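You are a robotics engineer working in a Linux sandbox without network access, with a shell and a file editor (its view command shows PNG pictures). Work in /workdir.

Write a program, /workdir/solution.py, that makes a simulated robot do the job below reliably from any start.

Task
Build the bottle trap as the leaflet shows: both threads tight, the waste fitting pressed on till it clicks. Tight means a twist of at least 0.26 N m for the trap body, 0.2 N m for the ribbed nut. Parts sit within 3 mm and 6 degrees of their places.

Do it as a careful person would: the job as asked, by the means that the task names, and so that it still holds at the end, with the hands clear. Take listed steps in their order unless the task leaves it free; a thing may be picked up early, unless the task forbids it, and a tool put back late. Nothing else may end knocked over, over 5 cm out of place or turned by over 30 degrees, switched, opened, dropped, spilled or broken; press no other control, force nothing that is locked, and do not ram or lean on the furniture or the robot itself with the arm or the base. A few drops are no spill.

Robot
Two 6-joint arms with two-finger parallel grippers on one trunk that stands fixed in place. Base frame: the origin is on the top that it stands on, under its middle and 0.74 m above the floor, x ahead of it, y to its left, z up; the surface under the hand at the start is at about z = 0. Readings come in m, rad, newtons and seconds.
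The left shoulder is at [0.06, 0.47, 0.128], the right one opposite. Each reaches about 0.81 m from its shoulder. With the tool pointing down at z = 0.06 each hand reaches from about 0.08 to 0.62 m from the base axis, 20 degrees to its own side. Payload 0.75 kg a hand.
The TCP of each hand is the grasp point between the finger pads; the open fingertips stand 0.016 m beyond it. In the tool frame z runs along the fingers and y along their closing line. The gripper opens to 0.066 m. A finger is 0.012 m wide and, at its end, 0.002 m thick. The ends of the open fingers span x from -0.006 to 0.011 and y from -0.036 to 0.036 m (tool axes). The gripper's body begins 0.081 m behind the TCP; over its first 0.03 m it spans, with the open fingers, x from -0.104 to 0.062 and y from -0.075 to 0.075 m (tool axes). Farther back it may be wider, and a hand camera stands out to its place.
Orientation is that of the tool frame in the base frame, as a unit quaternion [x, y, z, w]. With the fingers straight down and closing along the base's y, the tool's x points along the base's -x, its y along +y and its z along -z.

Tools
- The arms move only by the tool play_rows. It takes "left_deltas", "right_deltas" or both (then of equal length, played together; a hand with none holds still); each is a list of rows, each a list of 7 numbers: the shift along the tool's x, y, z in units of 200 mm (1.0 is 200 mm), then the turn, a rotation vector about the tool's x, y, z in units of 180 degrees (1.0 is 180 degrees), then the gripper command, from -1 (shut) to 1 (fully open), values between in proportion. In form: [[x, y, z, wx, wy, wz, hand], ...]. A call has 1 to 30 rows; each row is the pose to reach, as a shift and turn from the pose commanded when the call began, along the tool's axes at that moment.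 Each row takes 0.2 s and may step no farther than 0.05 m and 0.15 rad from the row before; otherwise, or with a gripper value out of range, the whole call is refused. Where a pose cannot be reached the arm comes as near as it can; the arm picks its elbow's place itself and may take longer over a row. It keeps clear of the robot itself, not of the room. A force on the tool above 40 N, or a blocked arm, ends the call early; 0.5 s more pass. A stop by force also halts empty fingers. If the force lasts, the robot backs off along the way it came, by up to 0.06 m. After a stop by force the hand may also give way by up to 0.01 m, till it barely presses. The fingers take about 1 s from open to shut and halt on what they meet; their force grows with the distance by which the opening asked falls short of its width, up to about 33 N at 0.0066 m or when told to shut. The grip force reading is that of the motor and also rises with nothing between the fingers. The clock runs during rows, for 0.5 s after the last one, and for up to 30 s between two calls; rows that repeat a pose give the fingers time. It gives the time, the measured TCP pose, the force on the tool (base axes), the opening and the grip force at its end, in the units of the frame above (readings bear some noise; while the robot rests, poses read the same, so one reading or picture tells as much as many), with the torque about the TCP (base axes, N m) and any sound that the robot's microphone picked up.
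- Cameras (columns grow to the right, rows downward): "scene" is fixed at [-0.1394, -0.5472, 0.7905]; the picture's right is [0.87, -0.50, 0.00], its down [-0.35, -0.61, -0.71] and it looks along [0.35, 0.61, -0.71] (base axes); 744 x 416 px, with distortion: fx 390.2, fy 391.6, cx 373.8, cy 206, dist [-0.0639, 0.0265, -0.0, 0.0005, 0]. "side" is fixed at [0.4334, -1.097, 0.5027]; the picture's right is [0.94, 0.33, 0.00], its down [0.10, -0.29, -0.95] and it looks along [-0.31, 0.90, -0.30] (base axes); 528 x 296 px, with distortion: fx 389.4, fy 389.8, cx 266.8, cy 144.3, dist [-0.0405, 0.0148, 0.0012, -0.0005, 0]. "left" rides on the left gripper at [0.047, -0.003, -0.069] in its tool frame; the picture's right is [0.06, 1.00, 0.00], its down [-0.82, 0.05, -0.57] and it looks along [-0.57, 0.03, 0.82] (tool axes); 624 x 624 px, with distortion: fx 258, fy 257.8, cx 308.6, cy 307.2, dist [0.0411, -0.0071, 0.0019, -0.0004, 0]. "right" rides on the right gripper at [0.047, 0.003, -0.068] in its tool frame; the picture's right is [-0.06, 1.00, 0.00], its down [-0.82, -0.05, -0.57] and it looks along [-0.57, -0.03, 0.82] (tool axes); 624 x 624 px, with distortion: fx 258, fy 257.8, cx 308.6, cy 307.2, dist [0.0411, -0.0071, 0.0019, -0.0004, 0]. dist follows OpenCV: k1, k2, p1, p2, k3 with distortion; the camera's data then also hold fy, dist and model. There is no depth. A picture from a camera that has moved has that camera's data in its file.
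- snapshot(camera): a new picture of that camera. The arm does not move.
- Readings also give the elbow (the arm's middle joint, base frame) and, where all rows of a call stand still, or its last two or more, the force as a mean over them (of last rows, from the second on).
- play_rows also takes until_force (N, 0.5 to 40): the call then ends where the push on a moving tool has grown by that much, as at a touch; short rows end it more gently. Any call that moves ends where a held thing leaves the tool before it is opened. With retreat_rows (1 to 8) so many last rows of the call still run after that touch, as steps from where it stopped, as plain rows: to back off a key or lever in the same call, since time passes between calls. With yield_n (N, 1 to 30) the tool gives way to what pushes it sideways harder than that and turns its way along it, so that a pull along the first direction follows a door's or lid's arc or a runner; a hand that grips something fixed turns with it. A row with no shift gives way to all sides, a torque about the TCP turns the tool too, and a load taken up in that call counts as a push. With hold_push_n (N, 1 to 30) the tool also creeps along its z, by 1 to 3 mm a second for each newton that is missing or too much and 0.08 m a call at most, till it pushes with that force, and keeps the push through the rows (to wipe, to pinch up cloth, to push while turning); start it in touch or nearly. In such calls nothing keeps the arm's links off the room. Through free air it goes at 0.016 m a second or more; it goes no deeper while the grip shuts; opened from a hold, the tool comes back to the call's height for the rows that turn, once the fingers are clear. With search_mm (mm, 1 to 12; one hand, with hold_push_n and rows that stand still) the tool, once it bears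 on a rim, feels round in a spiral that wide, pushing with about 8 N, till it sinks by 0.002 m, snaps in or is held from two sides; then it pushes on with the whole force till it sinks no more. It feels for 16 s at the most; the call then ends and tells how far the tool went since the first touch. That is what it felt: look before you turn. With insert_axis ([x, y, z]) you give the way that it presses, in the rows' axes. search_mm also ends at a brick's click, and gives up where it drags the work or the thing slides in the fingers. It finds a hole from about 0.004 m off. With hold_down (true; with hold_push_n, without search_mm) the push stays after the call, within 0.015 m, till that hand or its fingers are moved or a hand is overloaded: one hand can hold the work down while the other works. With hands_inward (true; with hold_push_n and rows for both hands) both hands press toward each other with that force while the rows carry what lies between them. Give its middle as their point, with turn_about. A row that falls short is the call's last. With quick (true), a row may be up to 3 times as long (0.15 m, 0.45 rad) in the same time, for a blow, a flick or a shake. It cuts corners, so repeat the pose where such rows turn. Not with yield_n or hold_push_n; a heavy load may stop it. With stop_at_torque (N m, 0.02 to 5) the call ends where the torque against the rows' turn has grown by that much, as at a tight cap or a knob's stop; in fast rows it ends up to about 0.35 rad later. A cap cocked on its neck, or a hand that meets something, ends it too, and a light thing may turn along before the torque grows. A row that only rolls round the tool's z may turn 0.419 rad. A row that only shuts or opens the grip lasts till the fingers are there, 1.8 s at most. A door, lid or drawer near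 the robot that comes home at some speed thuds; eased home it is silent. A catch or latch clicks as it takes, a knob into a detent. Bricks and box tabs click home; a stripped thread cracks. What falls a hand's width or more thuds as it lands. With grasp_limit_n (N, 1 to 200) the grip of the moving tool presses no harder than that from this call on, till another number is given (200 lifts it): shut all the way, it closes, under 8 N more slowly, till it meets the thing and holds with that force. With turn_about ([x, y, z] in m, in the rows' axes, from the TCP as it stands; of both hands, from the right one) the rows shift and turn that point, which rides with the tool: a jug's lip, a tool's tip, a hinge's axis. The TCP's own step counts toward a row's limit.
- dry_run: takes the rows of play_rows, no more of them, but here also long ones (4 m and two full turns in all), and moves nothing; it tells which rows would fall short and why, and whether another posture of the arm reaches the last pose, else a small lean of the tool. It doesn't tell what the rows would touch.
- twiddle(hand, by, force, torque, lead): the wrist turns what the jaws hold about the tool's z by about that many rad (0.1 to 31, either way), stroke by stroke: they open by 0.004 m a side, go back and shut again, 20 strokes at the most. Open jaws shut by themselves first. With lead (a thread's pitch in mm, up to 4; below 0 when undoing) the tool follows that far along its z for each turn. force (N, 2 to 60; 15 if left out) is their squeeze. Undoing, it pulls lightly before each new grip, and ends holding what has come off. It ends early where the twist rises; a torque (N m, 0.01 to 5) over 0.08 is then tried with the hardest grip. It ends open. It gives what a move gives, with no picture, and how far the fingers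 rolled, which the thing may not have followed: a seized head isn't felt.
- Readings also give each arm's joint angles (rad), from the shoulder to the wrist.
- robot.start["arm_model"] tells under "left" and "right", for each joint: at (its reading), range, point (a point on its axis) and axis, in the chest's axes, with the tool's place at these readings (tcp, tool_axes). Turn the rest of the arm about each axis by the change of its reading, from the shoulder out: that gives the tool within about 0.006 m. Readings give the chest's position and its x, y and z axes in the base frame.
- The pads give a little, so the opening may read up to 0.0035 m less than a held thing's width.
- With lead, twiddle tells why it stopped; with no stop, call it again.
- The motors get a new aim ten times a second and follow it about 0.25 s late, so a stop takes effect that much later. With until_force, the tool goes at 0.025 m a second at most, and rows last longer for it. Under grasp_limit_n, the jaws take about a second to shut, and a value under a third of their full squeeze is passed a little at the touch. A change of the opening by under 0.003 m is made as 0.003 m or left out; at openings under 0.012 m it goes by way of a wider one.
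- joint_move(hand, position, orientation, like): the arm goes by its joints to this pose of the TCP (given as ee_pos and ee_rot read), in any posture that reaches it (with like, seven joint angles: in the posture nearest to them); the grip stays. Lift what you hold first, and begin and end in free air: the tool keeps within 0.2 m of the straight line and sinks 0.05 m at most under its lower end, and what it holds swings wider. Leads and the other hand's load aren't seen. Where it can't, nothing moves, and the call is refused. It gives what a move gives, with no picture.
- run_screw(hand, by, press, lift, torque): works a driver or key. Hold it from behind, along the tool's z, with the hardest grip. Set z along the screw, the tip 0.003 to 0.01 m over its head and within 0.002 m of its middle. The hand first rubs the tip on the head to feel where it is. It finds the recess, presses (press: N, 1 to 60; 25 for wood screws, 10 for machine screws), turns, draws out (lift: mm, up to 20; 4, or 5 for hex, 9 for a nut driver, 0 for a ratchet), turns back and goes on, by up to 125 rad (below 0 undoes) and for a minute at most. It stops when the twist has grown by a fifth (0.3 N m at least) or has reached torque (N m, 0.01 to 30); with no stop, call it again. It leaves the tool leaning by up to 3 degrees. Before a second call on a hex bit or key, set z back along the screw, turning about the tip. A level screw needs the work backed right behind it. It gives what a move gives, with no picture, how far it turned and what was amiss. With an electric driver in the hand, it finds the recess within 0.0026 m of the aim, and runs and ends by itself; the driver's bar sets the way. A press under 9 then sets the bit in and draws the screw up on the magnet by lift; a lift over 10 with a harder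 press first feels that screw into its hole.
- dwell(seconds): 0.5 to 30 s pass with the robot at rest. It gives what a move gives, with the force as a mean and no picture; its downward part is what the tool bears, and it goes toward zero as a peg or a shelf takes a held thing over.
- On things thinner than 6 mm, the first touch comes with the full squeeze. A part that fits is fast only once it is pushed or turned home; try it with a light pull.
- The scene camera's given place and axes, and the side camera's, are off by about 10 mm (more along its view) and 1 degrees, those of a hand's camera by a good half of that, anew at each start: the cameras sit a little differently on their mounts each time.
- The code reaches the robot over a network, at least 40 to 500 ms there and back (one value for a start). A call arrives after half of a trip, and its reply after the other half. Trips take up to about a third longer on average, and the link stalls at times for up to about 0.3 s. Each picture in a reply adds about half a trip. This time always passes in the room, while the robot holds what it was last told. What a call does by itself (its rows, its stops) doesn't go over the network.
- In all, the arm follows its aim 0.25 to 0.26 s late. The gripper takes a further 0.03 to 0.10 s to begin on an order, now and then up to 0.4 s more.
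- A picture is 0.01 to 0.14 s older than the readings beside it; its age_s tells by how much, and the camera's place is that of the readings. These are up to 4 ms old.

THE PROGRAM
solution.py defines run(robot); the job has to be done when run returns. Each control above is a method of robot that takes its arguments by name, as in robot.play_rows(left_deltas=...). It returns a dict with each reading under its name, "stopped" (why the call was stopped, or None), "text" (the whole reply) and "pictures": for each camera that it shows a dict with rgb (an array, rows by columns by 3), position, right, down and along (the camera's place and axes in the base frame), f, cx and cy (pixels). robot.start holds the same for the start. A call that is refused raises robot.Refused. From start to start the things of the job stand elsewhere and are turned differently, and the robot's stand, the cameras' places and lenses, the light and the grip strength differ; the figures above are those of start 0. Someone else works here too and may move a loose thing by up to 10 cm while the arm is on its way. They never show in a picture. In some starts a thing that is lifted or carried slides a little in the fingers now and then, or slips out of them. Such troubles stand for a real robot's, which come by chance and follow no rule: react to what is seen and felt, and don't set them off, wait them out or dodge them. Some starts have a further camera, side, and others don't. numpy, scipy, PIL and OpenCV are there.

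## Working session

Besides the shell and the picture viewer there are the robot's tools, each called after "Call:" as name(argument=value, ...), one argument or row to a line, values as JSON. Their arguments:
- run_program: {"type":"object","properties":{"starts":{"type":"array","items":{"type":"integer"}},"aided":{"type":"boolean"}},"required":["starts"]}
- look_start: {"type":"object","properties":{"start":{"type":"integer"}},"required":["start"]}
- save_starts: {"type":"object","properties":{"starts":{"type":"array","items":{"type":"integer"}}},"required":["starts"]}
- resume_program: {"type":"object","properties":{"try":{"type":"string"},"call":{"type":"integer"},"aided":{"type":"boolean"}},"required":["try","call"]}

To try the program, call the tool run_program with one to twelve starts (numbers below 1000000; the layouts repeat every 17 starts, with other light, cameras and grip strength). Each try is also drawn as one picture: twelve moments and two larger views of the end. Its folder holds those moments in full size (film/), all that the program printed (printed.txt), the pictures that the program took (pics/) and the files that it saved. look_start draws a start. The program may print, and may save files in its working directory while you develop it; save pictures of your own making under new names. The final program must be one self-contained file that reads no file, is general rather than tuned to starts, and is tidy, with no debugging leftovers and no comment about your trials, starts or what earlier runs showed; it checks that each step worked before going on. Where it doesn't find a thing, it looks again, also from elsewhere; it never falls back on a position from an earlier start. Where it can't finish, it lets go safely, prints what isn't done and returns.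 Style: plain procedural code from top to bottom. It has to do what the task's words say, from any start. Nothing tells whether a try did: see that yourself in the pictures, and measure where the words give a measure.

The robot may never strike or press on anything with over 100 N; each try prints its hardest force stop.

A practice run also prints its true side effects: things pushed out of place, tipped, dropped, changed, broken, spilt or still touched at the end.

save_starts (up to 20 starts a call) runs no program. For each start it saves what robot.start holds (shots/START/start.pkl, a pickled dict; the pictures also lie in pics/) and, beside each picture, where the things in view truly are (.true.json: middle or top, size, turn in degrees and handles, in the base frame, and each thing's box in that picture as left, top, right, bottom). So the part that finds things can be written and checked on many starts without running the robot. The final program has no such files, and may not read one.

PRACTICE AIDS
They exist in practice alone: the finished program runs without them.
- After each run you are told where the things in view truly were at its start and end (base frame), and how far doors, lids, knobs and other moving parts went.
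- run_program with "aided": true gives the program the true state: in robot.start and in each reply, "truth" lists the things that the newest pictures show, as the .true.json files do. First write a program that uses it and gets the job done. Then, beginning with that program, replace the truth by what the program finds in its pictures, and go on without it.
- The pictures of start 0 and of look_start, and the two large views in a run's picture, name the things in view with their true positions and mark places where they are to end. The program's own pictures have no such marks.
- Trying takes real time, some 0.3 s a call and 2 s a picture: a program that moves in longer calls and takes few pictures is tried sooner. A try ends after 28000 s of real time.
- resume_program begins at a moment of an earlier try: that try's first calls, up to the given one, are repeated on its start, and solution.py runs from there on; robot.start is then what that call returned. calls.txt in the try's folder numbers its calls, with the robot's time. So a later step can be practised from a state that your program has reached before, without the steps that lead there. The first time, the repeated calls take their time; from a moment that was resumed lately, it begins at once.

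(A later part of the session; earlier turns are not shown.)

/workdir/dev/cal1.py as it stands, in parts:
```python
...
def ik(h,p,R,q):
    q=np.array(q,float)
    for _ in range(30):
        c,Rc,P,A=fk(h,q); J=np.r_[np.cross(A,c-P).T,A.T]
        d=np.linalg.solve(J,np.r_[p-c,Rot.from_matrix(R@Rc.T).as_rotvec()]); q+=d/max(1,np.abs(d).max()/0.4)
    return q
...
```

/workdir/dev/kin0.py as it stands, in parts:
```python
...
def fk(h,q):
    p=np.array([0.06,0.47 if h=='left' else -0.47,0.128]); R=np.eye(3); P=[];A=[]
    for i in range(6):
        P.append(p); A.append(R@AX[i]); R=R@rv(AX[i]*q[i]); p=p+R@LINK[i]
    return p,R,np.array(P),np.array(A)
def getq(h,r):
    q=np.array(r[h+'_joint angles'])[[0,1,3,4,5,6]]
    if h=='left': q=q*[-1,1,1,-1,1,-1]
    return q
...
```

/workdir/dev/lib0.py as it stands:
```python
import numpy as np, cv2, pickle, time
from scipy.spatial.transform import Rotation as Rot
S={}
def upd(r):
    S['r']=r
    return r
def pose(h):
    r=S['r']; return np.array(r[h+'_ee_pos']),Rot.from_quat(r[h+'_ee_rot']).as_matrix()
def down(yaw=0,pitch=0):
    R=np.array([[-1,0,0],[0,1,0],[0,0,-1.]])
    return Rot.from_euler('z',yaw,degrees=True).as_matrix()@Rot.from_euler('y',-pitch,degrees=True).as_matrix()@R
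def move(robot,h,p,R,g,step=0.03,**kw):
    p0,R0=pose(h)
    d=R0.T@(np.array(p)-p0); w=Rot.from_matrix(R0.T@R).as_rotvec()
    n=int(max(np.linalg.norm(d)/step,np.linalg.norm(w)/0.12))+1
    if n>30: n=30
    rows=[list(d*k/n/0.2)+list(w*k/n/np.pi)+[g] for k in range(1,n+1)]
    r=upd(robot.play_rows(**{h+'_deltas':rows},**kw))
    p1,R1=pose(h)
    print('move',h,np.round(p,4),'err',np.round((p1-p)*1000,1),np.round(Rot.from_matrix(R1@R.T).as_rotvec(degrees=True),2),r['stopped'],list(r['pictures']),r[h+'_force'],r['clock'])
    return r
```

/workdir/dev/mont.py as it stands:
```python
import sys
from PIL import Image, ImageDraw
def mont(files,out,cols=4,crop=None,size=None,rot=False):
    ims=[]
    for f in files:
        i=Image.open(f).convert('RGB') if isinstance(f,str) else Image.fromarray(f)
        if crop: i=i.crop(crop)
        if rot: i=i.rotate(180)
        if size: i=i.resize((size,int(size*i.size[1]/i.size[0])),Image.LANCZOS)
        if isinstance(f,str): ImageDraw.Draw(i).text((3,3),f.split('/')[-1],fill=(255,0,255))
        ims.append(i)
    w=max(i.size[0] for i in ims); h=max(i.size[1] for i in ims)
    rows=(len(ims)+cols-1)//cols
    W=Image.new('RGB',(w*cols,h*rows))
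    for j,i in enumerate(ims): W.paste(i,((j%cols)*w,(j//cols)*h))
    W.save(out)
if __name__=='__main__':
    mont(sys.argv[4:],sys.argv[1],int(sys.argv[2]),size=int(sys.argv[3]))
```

```bash
cd /workdir/dev; cat > plot.py <<'EOF'
import numpy as np, cv2
def scat(series,w=300,h=300,title='',line=False):
    im=np.full((h,w,3),255,np.uint8)
    X=np.concatenate([s[0] for s in series]); Y=np.concatenate([s[1] for s in series])
    x0,x1,y0,y1=X.min(),X.max()+1e-9,Y.min(),Y.max()+1e-9
    f=lambda x,y:(int(10+(x-x0)/(x1-x0)*(w-20)),int(h-20-(y-y0)/(y1-y0)*(h-40)))
    cv2.line(im,f(x0,0),f(x1,0),(200,200,200)); cv2.line(im,f(0,y0),f(0,y1),(200,200,200))
    for (x,y),c in zip(series,[(200,0,0),(0,0,200),(0,150,0),(150,0,150),(0,150,150),(0,0,0)]*9):
        for a,b in zip(x,y): cv2.circle(im,f(a,b),2,c,-1)
        if line: cv2.polylines(im,[np.array([f(a,b) for a,b in zip(x,y)])],False,c)
    cv2.putText(im,f'{title} y[{y0:.3g},{y1:.3g}]',(2,12),0,0.42,(0,0,0)); cv2.putText(im,f'x[{x0:.3g},{x1:.3g}]',(2,h-4),0,0.42,(0,0,0))
    return im
EOF
cat > t2.py <<'EOF'
from cal1 import *
from plot import scat
from mont import mont
def qfine(h,r):
    q0=getq(h,r); c,Rc,P,A=fk(h,q0); J=np.r_[np.cross(A,c-P).T,A.T]
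    e=np.r_[r[h+'_ee_pos']-c,Rot.from_matrix(Rot.from_quat(r[h+'_ee_rot']).as_matrix()@Rc.T).as_rotvec()]
    W=np.array([1/1e-4]*3+[1/1e-3]*3)
    return q0+np.linalg.lstsq(np.r_[J*W[:,None],np.eye(6)/5e-4],np.r_[e*W,np.zeros(6)],rcond=None)[0]
if __name__=='__main__':
  ims=[]
  for run in ('006_start1','006_start12'):
    L=pickle.load(open(f'../runs/{run}/log.pkl','rb'))
    for h in ('right','left'):
        M=[l for l in L if l[0]==h]
        q=np.array([qfine(h,l[3]) for l in M]); qc=np.array([ik(h,l[1],l[2],a) for l,a in zip(M,q)])
        dq=np.diff(q,axis=0)*1000; e=(qc-q)[1:]*1000
        st=np.arange(len(dq))%5==4
        ims+=[scat([(np.clip(dq[~st,j],-25,25),e[~st,j]),(np.clip(dq[st,j],-25,25),e[st,j])],title=f'{h} j{j}') for j in range(6)]
        if h=='right' and run=='006_start1':
            for k in range(30): print(np.round((qc[k+1]-qc[k])*1000,1),np.round(dq[k],1),np.round(e[k],1),M[k+1][3][h+'_force'])
  mont(ims,'../pics/a.png',6)
EOF
python3 t2.py
```

```text
[ -8.8   0.3  17.    6.  -25.4  -3.3] [  0.2   7.8   1.6   0.3 -22.9  -4. ] [-4.1 -8.8 -2.2  3.9 -1.  -2.7] [-0.4, 4.1, 5.1]
[ -3.4   9.5 -24.3   2.4  19.5   1.5] [-4.6  0.7 -7.   7.1 11.6 -3. ] [ -2.9  -0.1 -19.6  -0.7   6.9   1.8] [-5.7, -21.7, -8.2]
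[ 12.6   7.4 -14.8 -12.4  10.7   9.6] [  7.1  12.2 -22.8 -10.9  16.2   7. ] [  2.6  -4.9 -11.6  -2.3   1.4   4.5] [-3.5, -21.4, -8.5]
[ 20.  -34.7  20.3 -49.1 -12.5  51.7] [ 18.7   1.3   5.3 -45.8  -4.1  51.6] [  3.9 -40.9   3.4  -5.6  -6.9   4.6] [4.5, 22.6, 5.1]
[0. 0. 0. 0. 0. 0.] [ 0.6 -1.1  2.2 -1.4 -0.5  0.1] [  3.3 -39.8   1.2  -4.3  -6.4   4.5] [4.0, 21.5, 5.2]
[ -3.7  -6.5  16.3  19.1 -19.1 -18.8] [ -0.2  -1.4  16.7  10.6 -23.1  -6.9] [ -0.2 -44.9   0.8   4.3  -2.4  -7.5] [4.1, 25.8, 5.7]
[ -2.1  12.7 -16.8  -0.4  12.3  -3.1] [ 0.1 -0.7 -7.   3.4  7.6 -8.7] [ -2.4 -31.5  -9.    0.6   2.2  -1.9] [-1.6, -8.6, -8.3]
[13.5 -5.4 16.4 12.4 21.7 -0.6] [ 8.   0.   5.7 13.6 20.5 -0.4] [  3.1 -37.    1.7  -0.7   3.5  -2.2] [3.2, 19.0, 4.0]
[  30.    35.6 -111.7  -27.7   52.2  -15.7] [ 29.9   2.2 -94.9 -25.9  52.3 -15.3] [  3.1  -3.6 -15.1  -2.5   3.4  -2.6] [-1.7, -23.4, -9.4]
[ 0.  0. -0.  0.  0.  0.] [ 0.1  1.3 -3.3  0.   1.2 -0. ] [  3.1  -4.9 -11.8  -2.5   2.2  -2.6] [-1.7, -20.8, -8.6]
[-1.5 -8.1  7.1 -6.2  0.4 -0.7] [ 0.3 -0.1 -0.1 -3.6  1.7 -3.8] [  1.2 -12.9  -4.5  -5.2   0.8   0.5] [-0.4, -2.7, 0.1]
[-0.1  3.2 -2.   0.2  1.6  1. ] [ 0.1 -0.3  0.2  0.   0.3  0. ] [ 1.  -9.3 -6.7 -5.   2.1  1.4] [1.0, 5.4, 3.6]
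[-36.9 -72.9 129.   25.5 -72.5  -0.9] [-32.4 -38.2 122.   15.7 -69.8   0.3] [ -3.5 -44.1   0.3   4.7  -0.6   0.2] [2.4, 24.2, 6.5]
[ -7.6  39.1 -67.7 -15.2  47.6  -9.7] [ -8.2  -3.7 -47.   -8.9  37.3 -10.3] [ -2.9  -1.4 -20.5  -1.6   9.7   0.8] [-3.4, -21.1, -8.7]
[ 0.  0. -0.  0.  0. -0.] [-0.4  1.1 -3.4 -0.1  1.9 -0.1] [ -2.6  -2.5 -17.1  -1.4   7.8   0.9] [-3.5, -19.5, -8.4]
[-25.2  37.5   2.4  36.1  -6.7 -37.5] [-25.1  38.7  -4.9  32.1   3.6 -36.7] [-2.7 -3.7 -9.8  2.5 -2.5  0.1] [-4.2, -16.8, -4.5]
[  2.2  -7.5   5.9   8.9 -15.8  10. ] [ -0.4   1.   -1.7   7.3 -10.4   7.3] [ -0.2 -12.2  -2.1   4.1  -7.8   2.8] [-0.5, -7.8, -1.8]
[ 0.9  4.   1.1  0.  -4.8  4.5] [ 0.1  0.4 -0.4  0.1 -4.3  0. ] [ 0.6 -8.6 -0.6  4.1 -8.3  7.3] [0.6, -8.4, 0.1]
[ 4.1  4.  -4.9 13.5 -4.3  1.8] [ 3.9  0.6 -0.1 11.9 -9.5  6.5] [ 0.8 -5.2 -5.3  5.7 -3.1  2.6] [-2.1, -12.3, -2.2]
[ 0. -0.  0. -0. -0.  0.] [ 0.1  2.5 -0.8  1.6 -0.1  0. ] [ 0.8 -7.7 -4.5  4.1 -2.9  2.6] [-1.8, -14.5, -3.9]
[  71.7  174.3 -285.1   -2.6  147.1   85. ] [  68.2  166.3 -267.1    1.2  137.8   84.2] [  4.3   0.2 -22.5   0.3   6.5   3.4] [-1.5, -27.4, -8.8]
[-2.   2.8 -5.   1.   4.   0.8] [ 0.9  4.5 -7.1 -0.3  3.2  1.8] [  1.3  -1.4 -20.4   1.6   7.3   2.4] [-2.5, -27.1, -10.1]
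[-11.6 -21.   53.2  12.9 -33.8  -5.3] [ -5.9   0.3  26.5  10.8 -20.7  -0. ] [ -4.5 -22.7   6.3   3.7  -5.8  -2.9] [1.0, 14.2, 7.4]
[ -0.7 -52.7  93.4 -16.5 -52.4 -16.1] [ -1.4 -21.7  91.2 -10.3 -49.3 -16.1] [ -3.8 -53.7   8.5  -2.5  -8.9  -2.9] [3.3, 30.0, 5.6]
[ 0. -0.  0.  0. -0. -0.] [-0.7 -4.5  5.9 -0.2 -6.7 -0.2] [ -3.  -49.2   2.6  -2.3  -2.2  -2.8] [2.8, 29.1, 5.6]
[-11.  -46.   90.8 -23.7 -51.4 -13.6] [-11.6 -44.5  87.  -22.1 -45.6 -13.8] [ -2.4 -50.8   6.4  -3.8  -8.   -2.6] [2.8, 27.6, 5.2]
[-4.7 -2.3 -8.5 13.   4.7 -0.4] [-1.9 -4.2  2.4  3.  -2.  -2. ] [ -5.2 -48.9  -4.4   6.2  -1.3  -1.1] [1.3, 15.2, -0.9]
[-0.1  4.6 -8.6  1.7  7.1  1.4] [-3.6 -1.3 -0.5  7.2  2.3  0.2] [ -1.7 -43.  -12.5   0.7   3.5   0.1] [-1.4, -3.9, -7.7]
[  2.9 -18.9 -21.1   1.6  57.9  42.7] [  0.3 -13.  -22.9   1.5  60.5  39. ] [  0.9 -48.9 -10.7   0.8   1.    3.9] [0.7, -0.6, -9.5]
[ 0.  0.  0. -0.  0.  0.] [-0.3 -0.5 -2.5  0.1  1.8  0.4] [  1.2 -48.4  -8.3   0.8  -0.8   3.4] [-1.4, 0.6, -6.6]
```

View /workdir/pics/a.png

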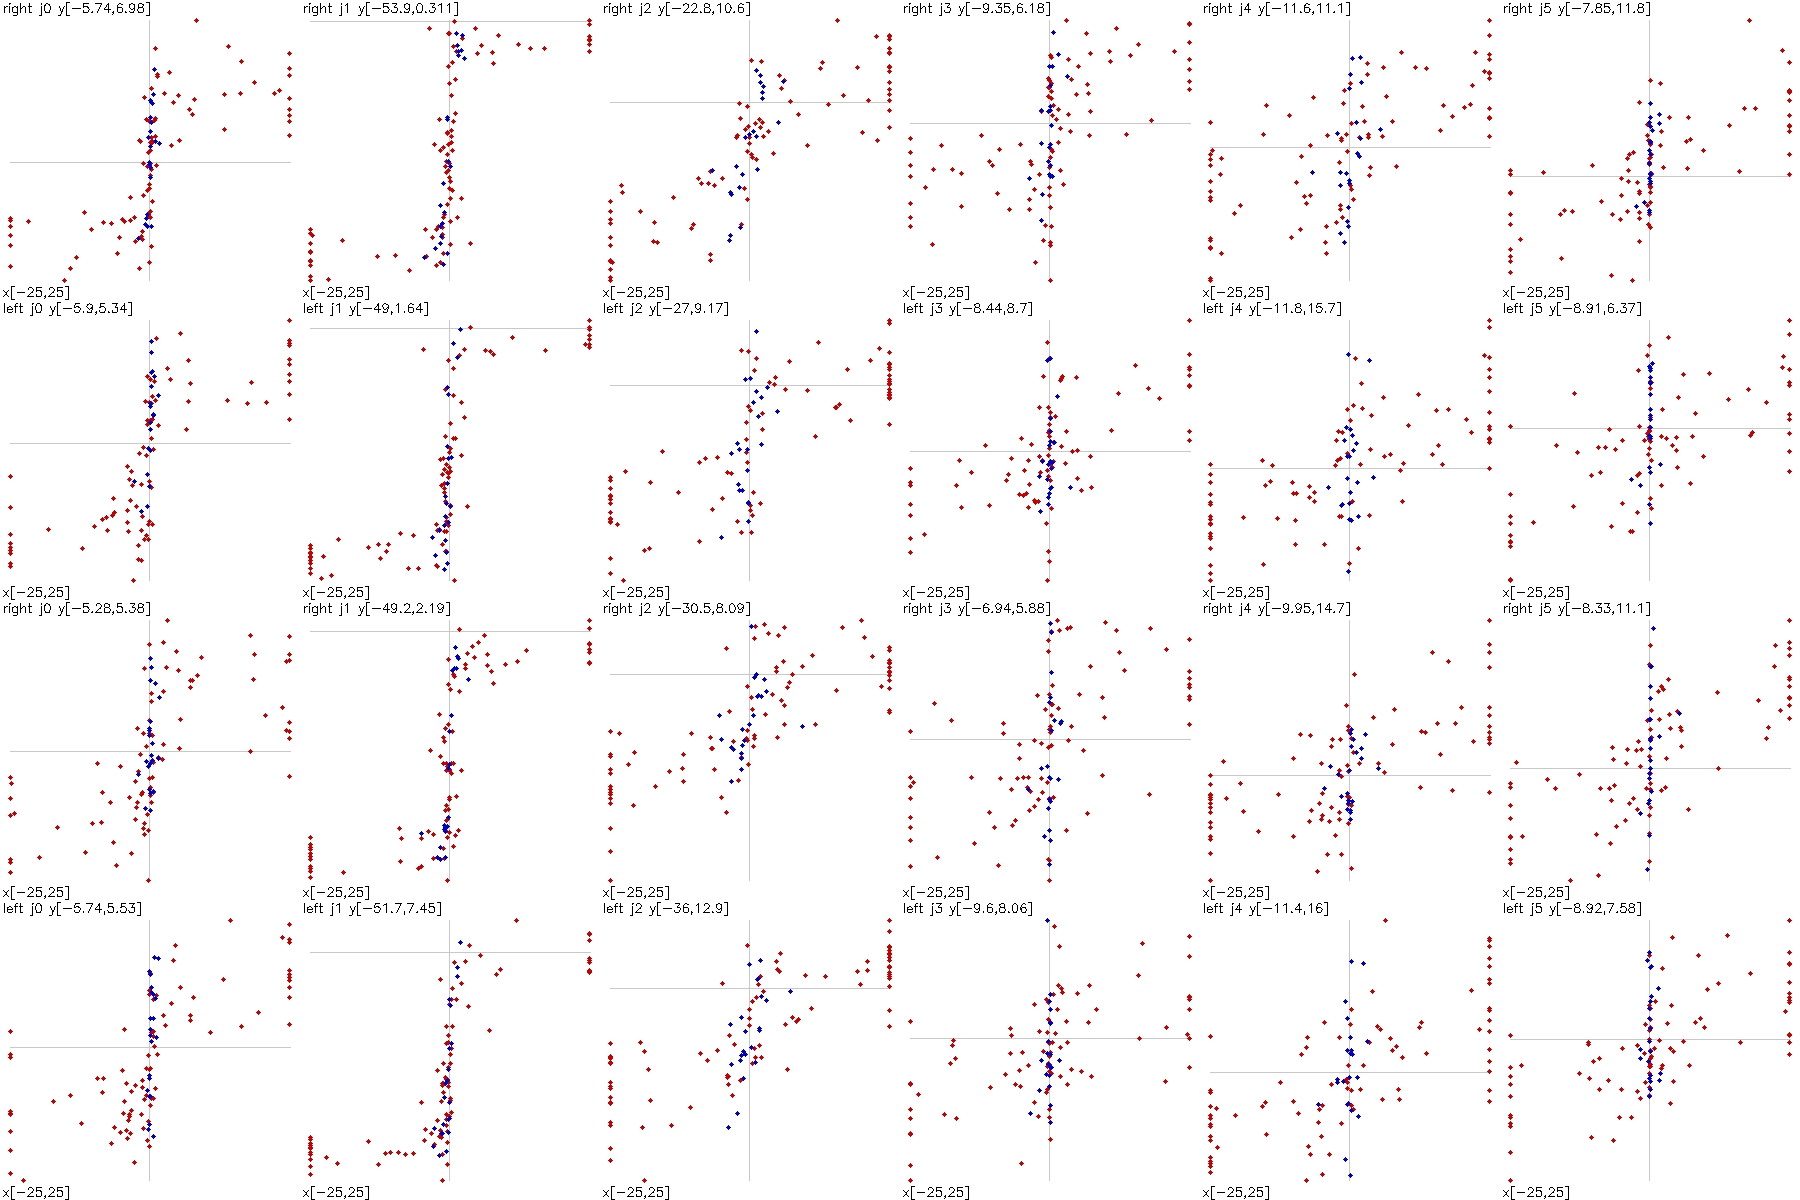

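```bash
cd /workdir; cat dev/lib0.py > solution.py; cat >> solution.py <<'EOF'
def run(robot):
    upd(robot.start)
    LOG=[]
    h,sg='right',-1
    p0=np.array([0.14,0.0,0.19]); R0=down(-80*sg,0)
    move(robot,h,[0.2,0.2*sg,0.24],down(-60*sg,0),1)
    r=upd(robot.joint_move(hand=h,position=list(p0),orientation=list(Rot.from_matrix(R0).as_quat())))
    cp,cR=p0.copy(),R0.copy()
    plan=[([0,0,-0.02],2,3)]+[([0,0,-0.0005],1,3)]*25+[([0,0,0],1,3)]*6+[([0,0,-0.002],1,3)]*20+[([0.0004,0,0],1,3)]*30+[([0,0,-0.002],4,3)]*10+[([0,0,-0.002],1,0)]*10
    for dp,n,m in plan:
        tp=cp+dp; d=cR.T@(tp-cp)
        rows=[list(d*min(k,n)/n/0.2)+[0,0,0,1] for k in range(1,n+m+1)]
        r=upd(robot.play_rows(**{h+'_deltas':rows})); cp=tp
        LOG.append((h,cp,cR,{k:v for k,v in r.items() if k!='pictures'},'mv'))
    pickle.dump(LOG,open('log.pkl','wb'))
EOF
```

```text
(no output)
```

Call:
run_program(
  starts=[1],
  aided=true,
)

```text
start 1: the program ran to its end; ended at 169 s after 104 calls; force stops 0; side effects: none; picture: runs/007_start1/film.png
truly, at the start (base frame, m): sediment cup middle [0.13, 0.022, 0.024], turned -118.0 degrees; sealing ring middle [0.088, 0.196, 0.014], turned -75.0 degrees; dip tube middle [0.266, 0.191, 0.067], turned 166.0 degrees; rubber washer middle [0.072, -0.211, 0.015], turned -75.0 degrees; waste strainer middle [0.185, -0.273, 0.021], turned -108.0 degrees; trap body middle [0.173, 0.246, 0.043], turned -75.0 degrees; ribbed nut middle [0.103, -0.291, 0.017], turned -75.0 degrees; waste fitting middle [0.199, -0.183, 0.027], turned -75.0 degrees; waste parts tray middle [0.151, -0.237, 0.007], turned -75.0 degrees; trap leaflet middle [0.481, -0.027, 0.133], turned -92.0 degrees
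truly, at the end (base frame, m): sediment cup middle [0.13, 0.022, 0.024], turned -118.0 degrees; sealing ring middle [0.088, 0.196, 0.014], turned -75.0 degrees; dip tube middle [0.266, 0.191, 0.067], turned 166.0 degrees; rubber washer middle [0.072, -0.211, 0.015], turned -75.0 degrees; waste strainer middle [0.185, -0.273, 0.021], turned -108.0 degrees; trap body middle [0.173, 0.246, 0.043], turned -75.0 degrees; ribbed nut middle [0.103, -0.291, 0.017], turned -75.0 degrees; waste fitting middle [0.199, -0.183, 0.027], turned -75.0 degrees; trap parts tray middle [0.156, 0.213, 0.009], turned -75.0 degrees; waste parts tray middle [0.151, -0.237, 0.007], turned -75.0 degrees; trap leaflet middle [0.481, -0.027, 0.133], turned -92.0 degrees
move right [ 0.2  -0.2   0.24] err [ 0.9 -2.   5.4] [ 0.54 -0.48 -0.51] None [] [1.0, 0.0, 7.8] 2.5
```

```bash
cd /workdir/dev; cat > t3.py <<'EOF'
from t2 import *
L=pickle.load(open(sys.argv[1]+'/log.pkl','rb')); h='right'
q=np.array([qfine(h,l[3]) for l in L]); qc=np.array([ik(h,l[1],l[2],a) for l,a in zip(L,q)])
e=(qc-q)*1000; n=np.arange(len(e)); ep=np.array([l[3][h+'_ee_pos']-l[1] for l in L])*1000
ims=[scat([(n,e[:,j])],600,260,title=f'e j{j}',line=True) for j in range(6)]+[scat([(n,ep[:,j])],600,260,title=f'pos {j}',line=True) for j in range(3)]
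mont(ims,'../pics/a.png',3)
EOF
python3 t3.py ../runs/007_start1
```

```text
(no output)
```

View /workdir/pics/a.png

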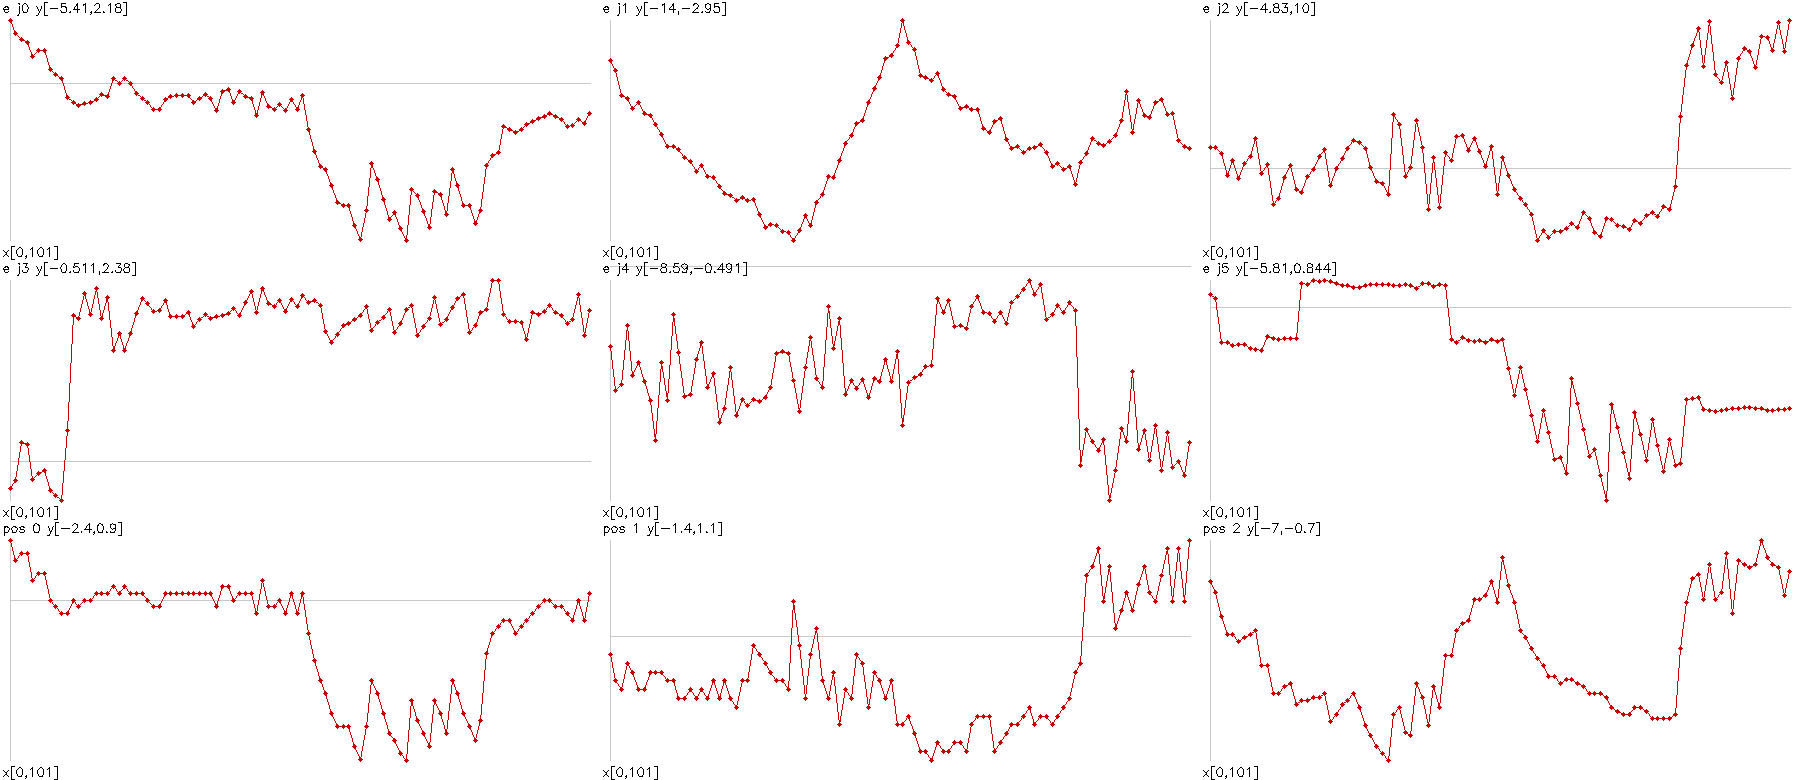

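```bash
cd /workdir; cat > dev/lib1.py <<'EOF'
import numpy as np, cv2, pickle, time
from scipy.spatial.transform import Rotation as Rot
np.set_printoptions(precision=4,suppress=True,linewidth=200)
S={'grip':{'left':1,'right':1},'log':[]}
AX=np.array([[0,0,1],[0,1,0],[0,1,0],[0,0,1],[0,1,0],[0,0,1.]])
LINK=np.array([[0,0,0],[0.05955,0,0.3],[0,0,0.3],[0,0,0],[0,0,0],[0,0,0.1998]])
SH={'left':np.array([0.06,0.47,0.128]),'right':np.array([0.06,-0.47,0.128])}
OFFS={1:{'left':np.radians([-1.352,0.563,-0.311,1.873,-0.615,-1.202]),'right':np.radians([0.281,-0.008,0.214,-2.856,1.83,-0.014])},
      12:{'left':np.radians([0.505,-0.015,-0.204,-2.766,0.087,-0.754]),'right':np.radians([0.532,0.731,-0.335,-3.041,2.038,0.887])}}
OFF={}
def rv(w): return Rot.from_rotvec(w).as_matrix()
def lg(R): return Rot.from_matrix(R).as_rotvec()
def fk(h,q):
    p=SH[h]; R=np.eye(3); P=[];A=[]
    for i in range(6):
        P.append(p); A.append(R@AX[i]); R=R@rv(AX[i]*q[i]); p=p+R@LINK[i]
    A=np.array(A)
    return p,R,np.r_[np.cross(A,p-np.array(P)).T,A.T]
def ik(h,p,R,q):
    q=np.array(q,float)
    for _ in range(40):
        c,Rc,J=fk(h,q); e=np.r_[p-c,lg(R@Rc.T)]
        if np.abs(e).max()<1e-6: break
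        d=np.linalg.solve(J.T@J+1e-6*np.eye(6),J.T@e); q+=d/max(1,np.abs(d).max()/0.3)
    return q
def joints(h):
    r=S['r']
    q=np.array(r[h+'_joint angles'])[[0,1,3,4,5,6]]*([-1,1,1,-1,1,-1] if h=='left' else 1)
    c,Rc,J=fk(h,q)
    e=np.r_[r[h+'_ee_pos']-c,lg(Rot.from_quat(r[h+'_ee_rot']).as_matrix()@Rc.T)]
    W=np.array([1e4]*3+[1e3]*3)
    return q+np.linalg.lstsq(np.r_[J*W[:,None],np.eye(6)*2e3],np.r_[e*W,np.zeros(6)],rcond=None)[0]
def pose(h): return fk(h,joints(h)+OFF[h])[:2]
def down(yaw=0,pitch=0):
    return rv([0,0,np.radians(yaw)])@rv([0,-np.radians(pitch),0])@np.diag([-1,1,-1.])
def call(name,**kw):
    r=getattr(S['robot'],name)(**kw)
    if 'clock' in r: S['r']=r
    return r
def rep(h,tag=''):
    r=S['r']; p,R=pose(h)
    extra=[l for l in r['text'].split('\n') if not l.startswith(('left_','right_','chest','clock','left joints','right joints'))]
    print(f"{r['clock']:.0f} {tag} {h} p",np.round(p*1000,1),'z',np.round(np.degrees(R[:2,2]),1),'q5',round(joints(h)[5],2),'F',r[h+'_force'],'T',r[h+'_wrist_torque'],'w',r[h+'_grip_width'],'g',r[h+'_gripper_force'],r['stopped'] or '',*extra)
def move(h,p,R,step=0.025,still=2,grip=None,turn=0.12,**kw):
    if grip is not None: S['grip'][h]=grip
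    q=joints(h); pr,Rr,_=fk(h,q); p0,R0=pose(h); w=lg(R0.T@R); p=np.array(p,float)
    n=int(max(np.linalg.norm(p-p0)/step,np.linalg.norm(w)/turn))+1
    N=min(n,30-still)
    rows=[]; qq=q+OFF[h]
    for k in range(1,N+1):
        qq=ik(h,p0+(p-p0)*k/n,R0@rv(w*k/n),qq); a,B,_=fk(h,qq-OFF[h])
        rows.append(list(Rr.T@(a-pr)/0.2)+list(lg(Rr.T@B)/np.pi)+[S['grip'][h]])
    r=call('play_rows',**{h+'_deltas':rows+rows[-1:]*still},**kw)
    if N<n and not r['stopped']: return move(h,p,R,step,still,**kw)
    return r
def go(h,p,R,tol=0.003,tries=8,**kw):
    for k in range(tries):
        r=move(h,p,R,**kw); e=pose(h)[0]-p
        if r['stopped']: rep(h,'STOP'); break
        if np.hypot(e[0],e[1])<tol and abs(e[2])<max(tol,0.0012): break
    return r
def grip(h,g,n=3,**kw):
    S['grip'][h]=g
    r=call('play_rows',**{h+'_deltas':[[0,0,0,0,0,0,g]]*n},**kw); rep(h,'grip'); return r
def opening(w): return w/0.066*2-1
def snap(c,tag=''):
    r=call('snapshot',camera=c)
    S['log'].append(dict(tag=tag,h=c,pic=r['pictures'][c],r={k:v for k,v in S['r'].items() if k!='pictures'},truth=r.get('truth')))
    S['truth'].update({t['name']:t for t in r.get('truth',[])})
    return r
def tell(*names):
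    snap('scene')
    for n in names:
        t=[v for k,v in S['truth'].items() if n in k and 'tray' not in k][0]; print('   TRUTH',t['name'],t['centre'],'yaw',t['yaw'],'tilt',t['tilt'],t['foot_top_z'],t['size'])
def T(n): return [v for k,v in S['truth'].items() if n in k and 'tray' not in k][0]
def begin(robot,start):
    S['robot']=robot; S['r']=robot.start; OFF.update(OFFS[start]); S['truth']={t['name']:t for t in robot.start['truth']}
    for h in SH: S['grip'][h]=float(np.clip(opening(robot.start[h+'_grip_width']),-1,1)) if robot.start[h+'_gripper_force']<0.8 else -1
    for h in SH:
        if S['grip'][h]>0.98: S['grip'][h]=1
def end(): pickle.dump(S['log'],open('log.pkl','wb'))
def at(c,z): return np.array([c[0],c[1],z])
EOF
cat dev/lib1.py > solution.py; cat >> solution.py <<'EOF'
def run(robot):
    begin(robot,1)
    h='left'; c=T('ring')['centre']; cup=T('cup')['centre']
    R=down(-75)
    go('right',[0.25,-0.2,0.2],down(60,20),0.01)
    go('right',[0.2,-0.07,0.08],down(120,45),0.01)
    go(h,at(c,0.22),R,0.01); go(h,at(c,0.07),R,0.002); snap(h,'above ring')
    go(h,at(c,0.027),R,0.001); rep(h); snap(h,'at ring')
    grip(h,opening(0.058)); snap(h); 
    grip(h,-1,grasp_limit_n=1); grip(h,-1); snap(h); tell('ring')
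    go(h,at(c,0.09),R,0.003); rep(h); snap(h); tell('ring')
    go(h,at(cup,0.09),R,0.002); snap(h); snap('right'); tell('ring')
    grip(h,-1,grasp_limit_n=3); snap(h); 
    grip(h,-1,grasp_limit_n=8); snap(h); 
    grip(h,-1,grasp_limit_n=1); snap(h); tell('ring')
    end()
EOF
```

```text
(no output)
```

Call:
run_program(
  starts=[1],
  aided=true,
)

```text
start 1: the program ran to its end; ended at 50 s after 36 calls; force stops 0; side effects: none; picture: runs/008_start1/film.png
truly, at the start (base frame, m): sediment cup middle [0.13, 0.022, 0.024], turned -118.0 degrees; sealing ring middle [0.088, 0.196, 0.014], turned -75.0 degrees; dip tube middle [0.266, 0.191, 0.067], turned 166.0 degrees; rubber washer middle [0.072, -0.211, 0.015], turned -75.0 degrees; waste strainer middle [0.185, -0.273, 0.021], turned -108.0 degrees; trap body middle [0.173, 0.246, 0.043], turned -75.0 degrees; ribbed nut middle [0.103, -0.291, 0.017], turned -75.0 degrees; waste fitting middle [0.199, -0.183, 0.027], turned -75.0 degrees; waste parts tray middle [0.151, -0.237, 0.007], turned -75.0 degrees; trap leaflet middle [0.481, -0.027, 0.133], turned -92.0 degrees
truly, at the end (base frame, m): sediment cup middle [0.13, 0.022, 0.024], turned -118.0 degrees; sealing ring middle [0.091, 0.204, 0.014], turned -84.0 degrees; dip tube middle [0.268, 0.191, 0.067], turned 165.0 degrees; rubber washer middle [0.072, -0.211, 0.015], turned -75.0 degrees; waste strainer middle [0.185, -0.273, 0.021], turned -108.0 degrees; trap body middle [0.176, 0.248, 0.043], turned -76.0 degrees; ribbed nut middle [0.103, -0.291, 0.017], turned -75.0 degrees; waste fitting middle [0.199, -0.183, 0.027], turned -75.0 degrees; waste parts tray middle [0.151, -0.237, 0.007], turned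 -75.0 degrees; trap parts tray middle [0.158, 0.216, 0.009], turned -76.0 degrees; trap leaflet middle [0.481, -0.027, 0.133], turned -92.0 degrees
27  left p [ 88.2 194.7  28.5] z [ 0.  -0.4] q5 -0.14 F [-2.7, 13.6, 30.9] T [-0.56, 0.98, -0.18] w 0.0659 g 0.0 
29 grip left p [ 86.8 194.4  28.4] z [-0.1 -0.3] q5 -0.15 F [-6.2, 14.2, 30.0] T [-0.34, 0.35, 0.02] w 0.0605 g 8.6 
33 grip left p [ 86.5 193.9  28.4] z [-0.2 -0.2] q5 -0.15 F [-7.1, 9.4, 30.6] T [-0.29, 0.11, 0.09] w 0.0536 g 3.6 
34 grip left p [ 86.8 193.7  28.4] z [-0.1 -0.2] q5 -0.15 F [-7.1, 10.2, 30.3] T [-0.36, 0.18, 0.08] w 0.0536 g 3.1 
   TRUTH sealing ring [0.088, 0.194, 0.014] yaw -75.0 tilt 0 [0.012, 0.016] [0.057, 0.057, 0.004]
37 STOP left p [ 90.7 205.5  67.8] z [0.3 4.5] q5 -0.15 F [1.0, 1.4, 0.8] T [0.11, 0.09, 0.01] w 0.0353 g 0.3 stopped in row 5 (left hand): the held thing left the tool; the commanded pose is now the measured one stopped in row 5 (left hand): the held thing left the tool; the commanded pose is now the measured one
37  left p [ 90.7 205.5  67.8] z [0.3 4.5] q5 -0.15 F [1.0, 1.4, 0.8] T [0.11, 0.09, 0.01] w 0.0353 g 0.3 stopped in row 5 (left hand): the held thing left the tool; the commanded pose is now the measured one stopped in row 5 (left hand): the held thing left the tool; the commanded pose is now the measured one
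   TRUTH sealing ring [0.091, 0.204, 0.014] yaw -84.0 tilt 0 [0.012, 0.016] [0.057, 0.057, 0.004]
   TRUTH sealing ring [0.091, 0.204, 0.014] yaw -84.0 tilt 0 [0.012, 0.016] [0.057, 0.057, 0.004]
45 grip left p [129.7  21.7  90.4] z [-0.2 -0.1] q5 -0.09 F [-2.8, 14.0, -1.8] T [-0.36, 0.04, 0.05] w 0.0 g 1.3 
47 grip left p [130.   21.6  90.3] z [-0.2 -0.1] q5 -0.09 F [-2.4, 11.8, -0.6] T [-0.32, 0.02, 0.1] w 0.0 g 0.6 
49 grip left p [130.   21.4  90.3] z [-0.2 -0.1] q5 -0.09 F [-2.2, 10.4, 0.3] T [-0.28, 0.02, 0.05] w 0.0 g 0.2 
   TRUTH sealing ring [0.091, 0.204, 0.014] yaw -84.0 tilt 0 [0.012, 0.016] [0.057, 0.057, 0.004]
```

```bash
cd /workdir; cat > dev/show.py <<'EOF'
import sys,glob,pickle,os
sys.path.insert(0,'/workdir/dev')
from mont import mont
from PIL import Image, ImageDraw
import numpy as np
run=sorted(glob.glob('/workdir/runs/'+sys.argv[1]+'*'))[-1] if sys.argv[1]!='last' else sorted(glob.glob('/workdir/runs/*'))[-1]
f=[x for x in sorted(glob.glob(run+'/pics/*.png')) if not os.path.basename(x).startswith('000') and ('scene' not in x) and 'side' not in x]
sel=eval('np.array(f)['+(sys.argv[2] if len(sys.argv)>2 else ':')+']')
crop=eval(sys.argv[3]) if len(sys.argv)>3 else (130,110,490,470)
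print(run,len(f))
mont([str(s) for s in sel],'/workdir/pics/a.png',min(4,len(sel)),crop=crop,size=int(sys.argv[4]) if len(sys.argv)>4 else 420,rot=True)
EOF
python3 dev/show.py last :8
```

```text
/workdir/runs/008_start1 10
```

View /workdir/pics/a.png

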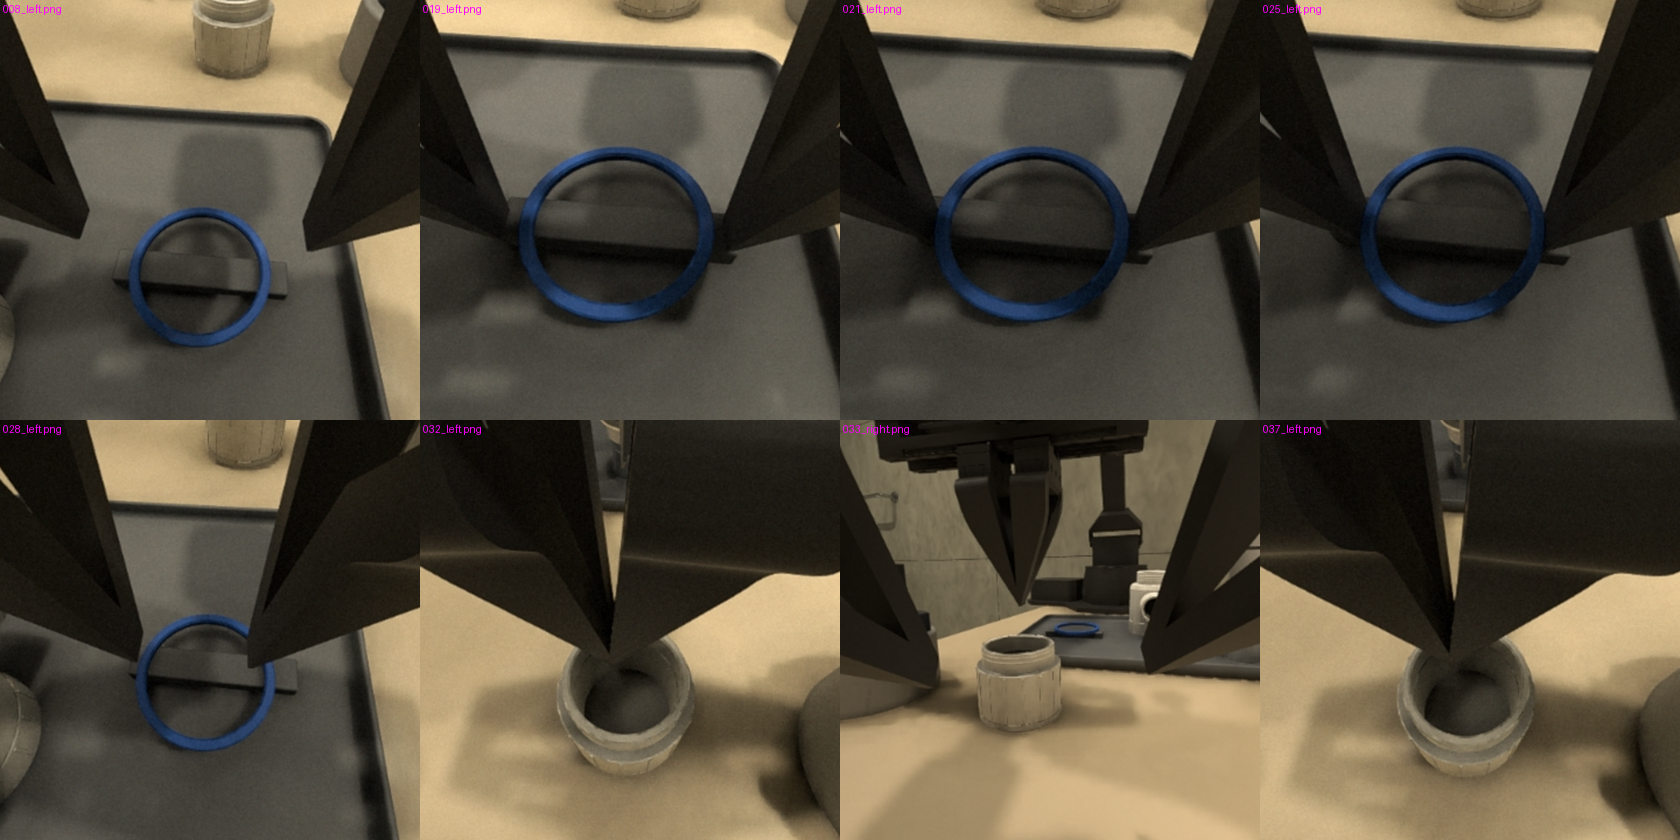

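```bash
cd /workdir; cat dev/lib1.py > solution.py; cat >> solution.py <<'EOF'
def run(robot):
    S['robot']=robot; S['r']=robot.start
    for h in SH: OFF[h]=np.zeros(6)
    rng=np.random.default_rng(1)
    LOG=[]
    for h in SH:
        p,R=pose(h); move(h,at(p,0.27),R)
        move(h,[0.2,0.4*np.sign(SH[h][1]),0.27],down(-60*np.sign(SH[h][1])))
    for h,sg in (('right',-1),('left',1)):
        p0=np.array([0.18,0.2*sg,0.22]); R0=down(-70*sg,0)
        r=call('joint_move',hand=h,position=list(p0),orientation=list(Rot.from_matrix(R0).as_quat()))
        cp,cR=p0.copy(),R0.copy()
        for k in range(50):
            tp=np.array([rng.uniform(0.12,0.24),sg*rng.uniform(0.0,0.33),rng.uniform(0.18,0.22)])
            if rng.random()<0.5: tp=cp+rng.normal(0,0.015,3); tp[2]=np.clip(tp[2],0.17,0.22); tp[1]=sg*max(sg*tp[1],0.0)
            d=tp-SH[h]
            tR=down(np.degrees(np.arctan2(d[1],d[0]))+rng.normal(0,25),rng.uniform(-5,25)*(rng.random()<0.5))@rv([rng.normal(0,0.05),0,0])
            d=cR.T@(tp-cp); w=lg(cR.T@tR); n=int(max(np.linalg.norm(d)/0.025,np.linalg.norm(w)/0.12))+2
            rows=[list(d*min(k,n)/n/0.2)+list(w*min(k,n)/n/np.pi)+[1] for k in range(1,n+3)]
            r=call('play_rows',**{h+'_deltas':rows}); cp,cR=tp,tR
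            LOG.append((h,cp,cR,{k:v for k,v in r.items() if k!='pictures'},'mv'))
        move(h,[0.2,0.4*sg,0.27],down(-60*sg))
    pickle.dump(LOG,open('log.pkl','wb'))
EOF
```

```text
(no output)
```

Call:
run_program(
  starts=[1,7,12],
  aided=true,
)

```text
start 1: the program ran to its end; ended at 292 s after 108 calls; force stops 0; side effects: none; picture: runs/009_start1/film.png
truly, at the start (base frame, m): sediment cup middle [0.13, 0.022, 0.024], turned -118.0 degrees; sealing ring middle [0.088, 0.196, 0.014], turned -75.0 degrees; dip tube middle [0.266, 0.191, 0.067], turned 166.0 degrees; rubber washer middle [0.072, -0.211, 0.015], turned -75.0 degrees; waste strainer middle [0.185, -0.273, 0.021], turned -108.0 degrees; trap body middle [0.173, 0.246, 0.043], turned -75.0 degrees; ribbed nut middle [0.103, -0.291, 0.017], turned -75.0 degrees; waste fitting middle [0.199, -0.183, 0.027], turned -75.0 degrees; waste parts tray middle [0.151, -0.237, 0.007], turned -75.0 degrees; trap leaflet middle [0.481, -0.027, 0.133], turned -92.0 degrees
truly, at the end (base frame, m): sediment cup middle [0.13, 0.022, 0.024], turned -118.0 degrees; sealing ring middle [0.088, 0.196, 0.014], turned -75.0 degrees; dip tube middle [0.266, 0.191, 0.067], turned 166.0 degrees; rubber washer middle [0.072, -0.211, 0.015], turned -75.0 degrees; waste strainer middle [0.185, -0.273, 0.021], turned -108.0 degrees; trap body middle [0.173, 0.246, 0.043], turned -75.0 degrees; ribbed nut middle [0.103, -0.291, 0.017], turned -75.0 degrees; waste fitting middle [0.199, -0.183, 0.027], turned -75.0 degrees; waste parts tray middle [0.151, -0.237, 0.007], turned -75.0 degrees; trap parts tray middle [0.156, 0.213, 0.009], turned -75.0 degrees

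start 7: the program ran to its end; ended at 279 s after 108 calls; force stops 0; side effects: none; picture: runs/009_start7/film.png
truly, at the start (base frame, m): sediment cup middle [0.102, 0.025, 0.024], turned -92.0 degrees; sealing ring middle [0.053, 0.228, 0.014], turned -77.0 degrees; dip tube middle [0.138, 0.171, 0.067], turned 39.0 degrees; rubber washer middle [0.099, -0.167, 0.015], turned -102.0 degrees; waste strainer middle [0.227, -0.29, 0.021], turned 17.0 degrees; trap body middle [0.148, 0.317, 0.031], turned 66.0 degrees; ribbed nut middle [0.077, -0.276, 0.017], turned 3.0 degrees; waste fitting middle [0.195, -0.185, 0.027], turned -169.0 degrees; waste parts tray middle [0.158, -0.225, 0.007], turned -102.0 degrees
truly, at the end (base frame, m): sediment cup middle [0.102, 0.025, 0.024], turned -92.0 degrees; sealing ring middle [0.053, 0.228, 0.014], turned -77.0 degrees; dip tube middle [0.138, 0.171, 0.067], turned 39.0 degrees; rubber washer middle [0.099, -0.167, 0.015], turned -102.0 degrees; waste strainer middle [0.227, -0.29, 0.021], turned 17.0 degrees; trap body middle [0.148, 0.317, 0.031], turned 66.0 degrees; ribbed nut middle [0.077, -0.276, 0.017], turned 3.0 degrees; waste fitting middle [0.195, -0.185, 0.027], turned -169.0 degrees; trap parts tray middle [0.121, 0.244, 0.009], turned -77.0 degrees; waste parts tray middle [0.158, -0.225, 0.007], turned -102.0 degrees

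start 12: the program ran to its end; ended at 301 s after 108 calls; force stops 0; side effects: none; picture: runs/009_start12/film.png
truly, at the start (base frame, m): sediment cup middle [0.13, 0.019, 0.024], turned -114.0 degrees; sealing ring middle [0.093, 0.255, 0.014], turned -84.0 degrees; dip tube middle [0.175, 0.189, 0.067], turned -5.0 degrees; rubber washer middle [0.035, -0.174, 0.015], turned -97.0 degrees; waste strainer middle [0.156, -0.267, 0.021], turned 39.0 degrees; trap body middle [0.175, 0.336, 0.031], turned 114.0 degrees; ribbed nut middle [0.035, -0.26, 0.017], turned -97.0 degrees; waste fitting middle [0.119, -0.158, 0.027], turned 124.0 degrees; waste parts tray middle [0.099, -0.227, 0.007], turned -97.0 degrees; trap parts tray middle [0.163, 0.262, 0.009], turned -84.0 degrees; trap leaflet middle [0.449, 0.012, 0.133], turned -89.0 degrees
truly, at the end (base frame, m): sediment cup middle [0.13, 0.019, 0.024], turned -114.0 degrees; sealing ring middle [0.093, 0.255, 0.014], turned -84.0 degrees; dip tube middle [0.175, 0.189, 0.067], turned -5.0 degrees; rubber washer middle [0.035, -0.174, 0.015], turned -97.0 degrees; waste strainer middle [0.156, -0.267, 0.021], turned 39.0 degrees; trap body middle [0.175, 0.336, 0.031], turned 114.0 degrees; ribbed nut middle [0.035, -0.26, 0.017], turned -97.0 degrees; waste fitting middle [0.119, -0.158, 0.027], turned 124.0 degrees; trap parts tray middle [0.163, 0.262, 0.009], turned -84.0 degrees; waste parts tray middle [0.099, -0.227, 0.007], turned -97.0 degrees
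```

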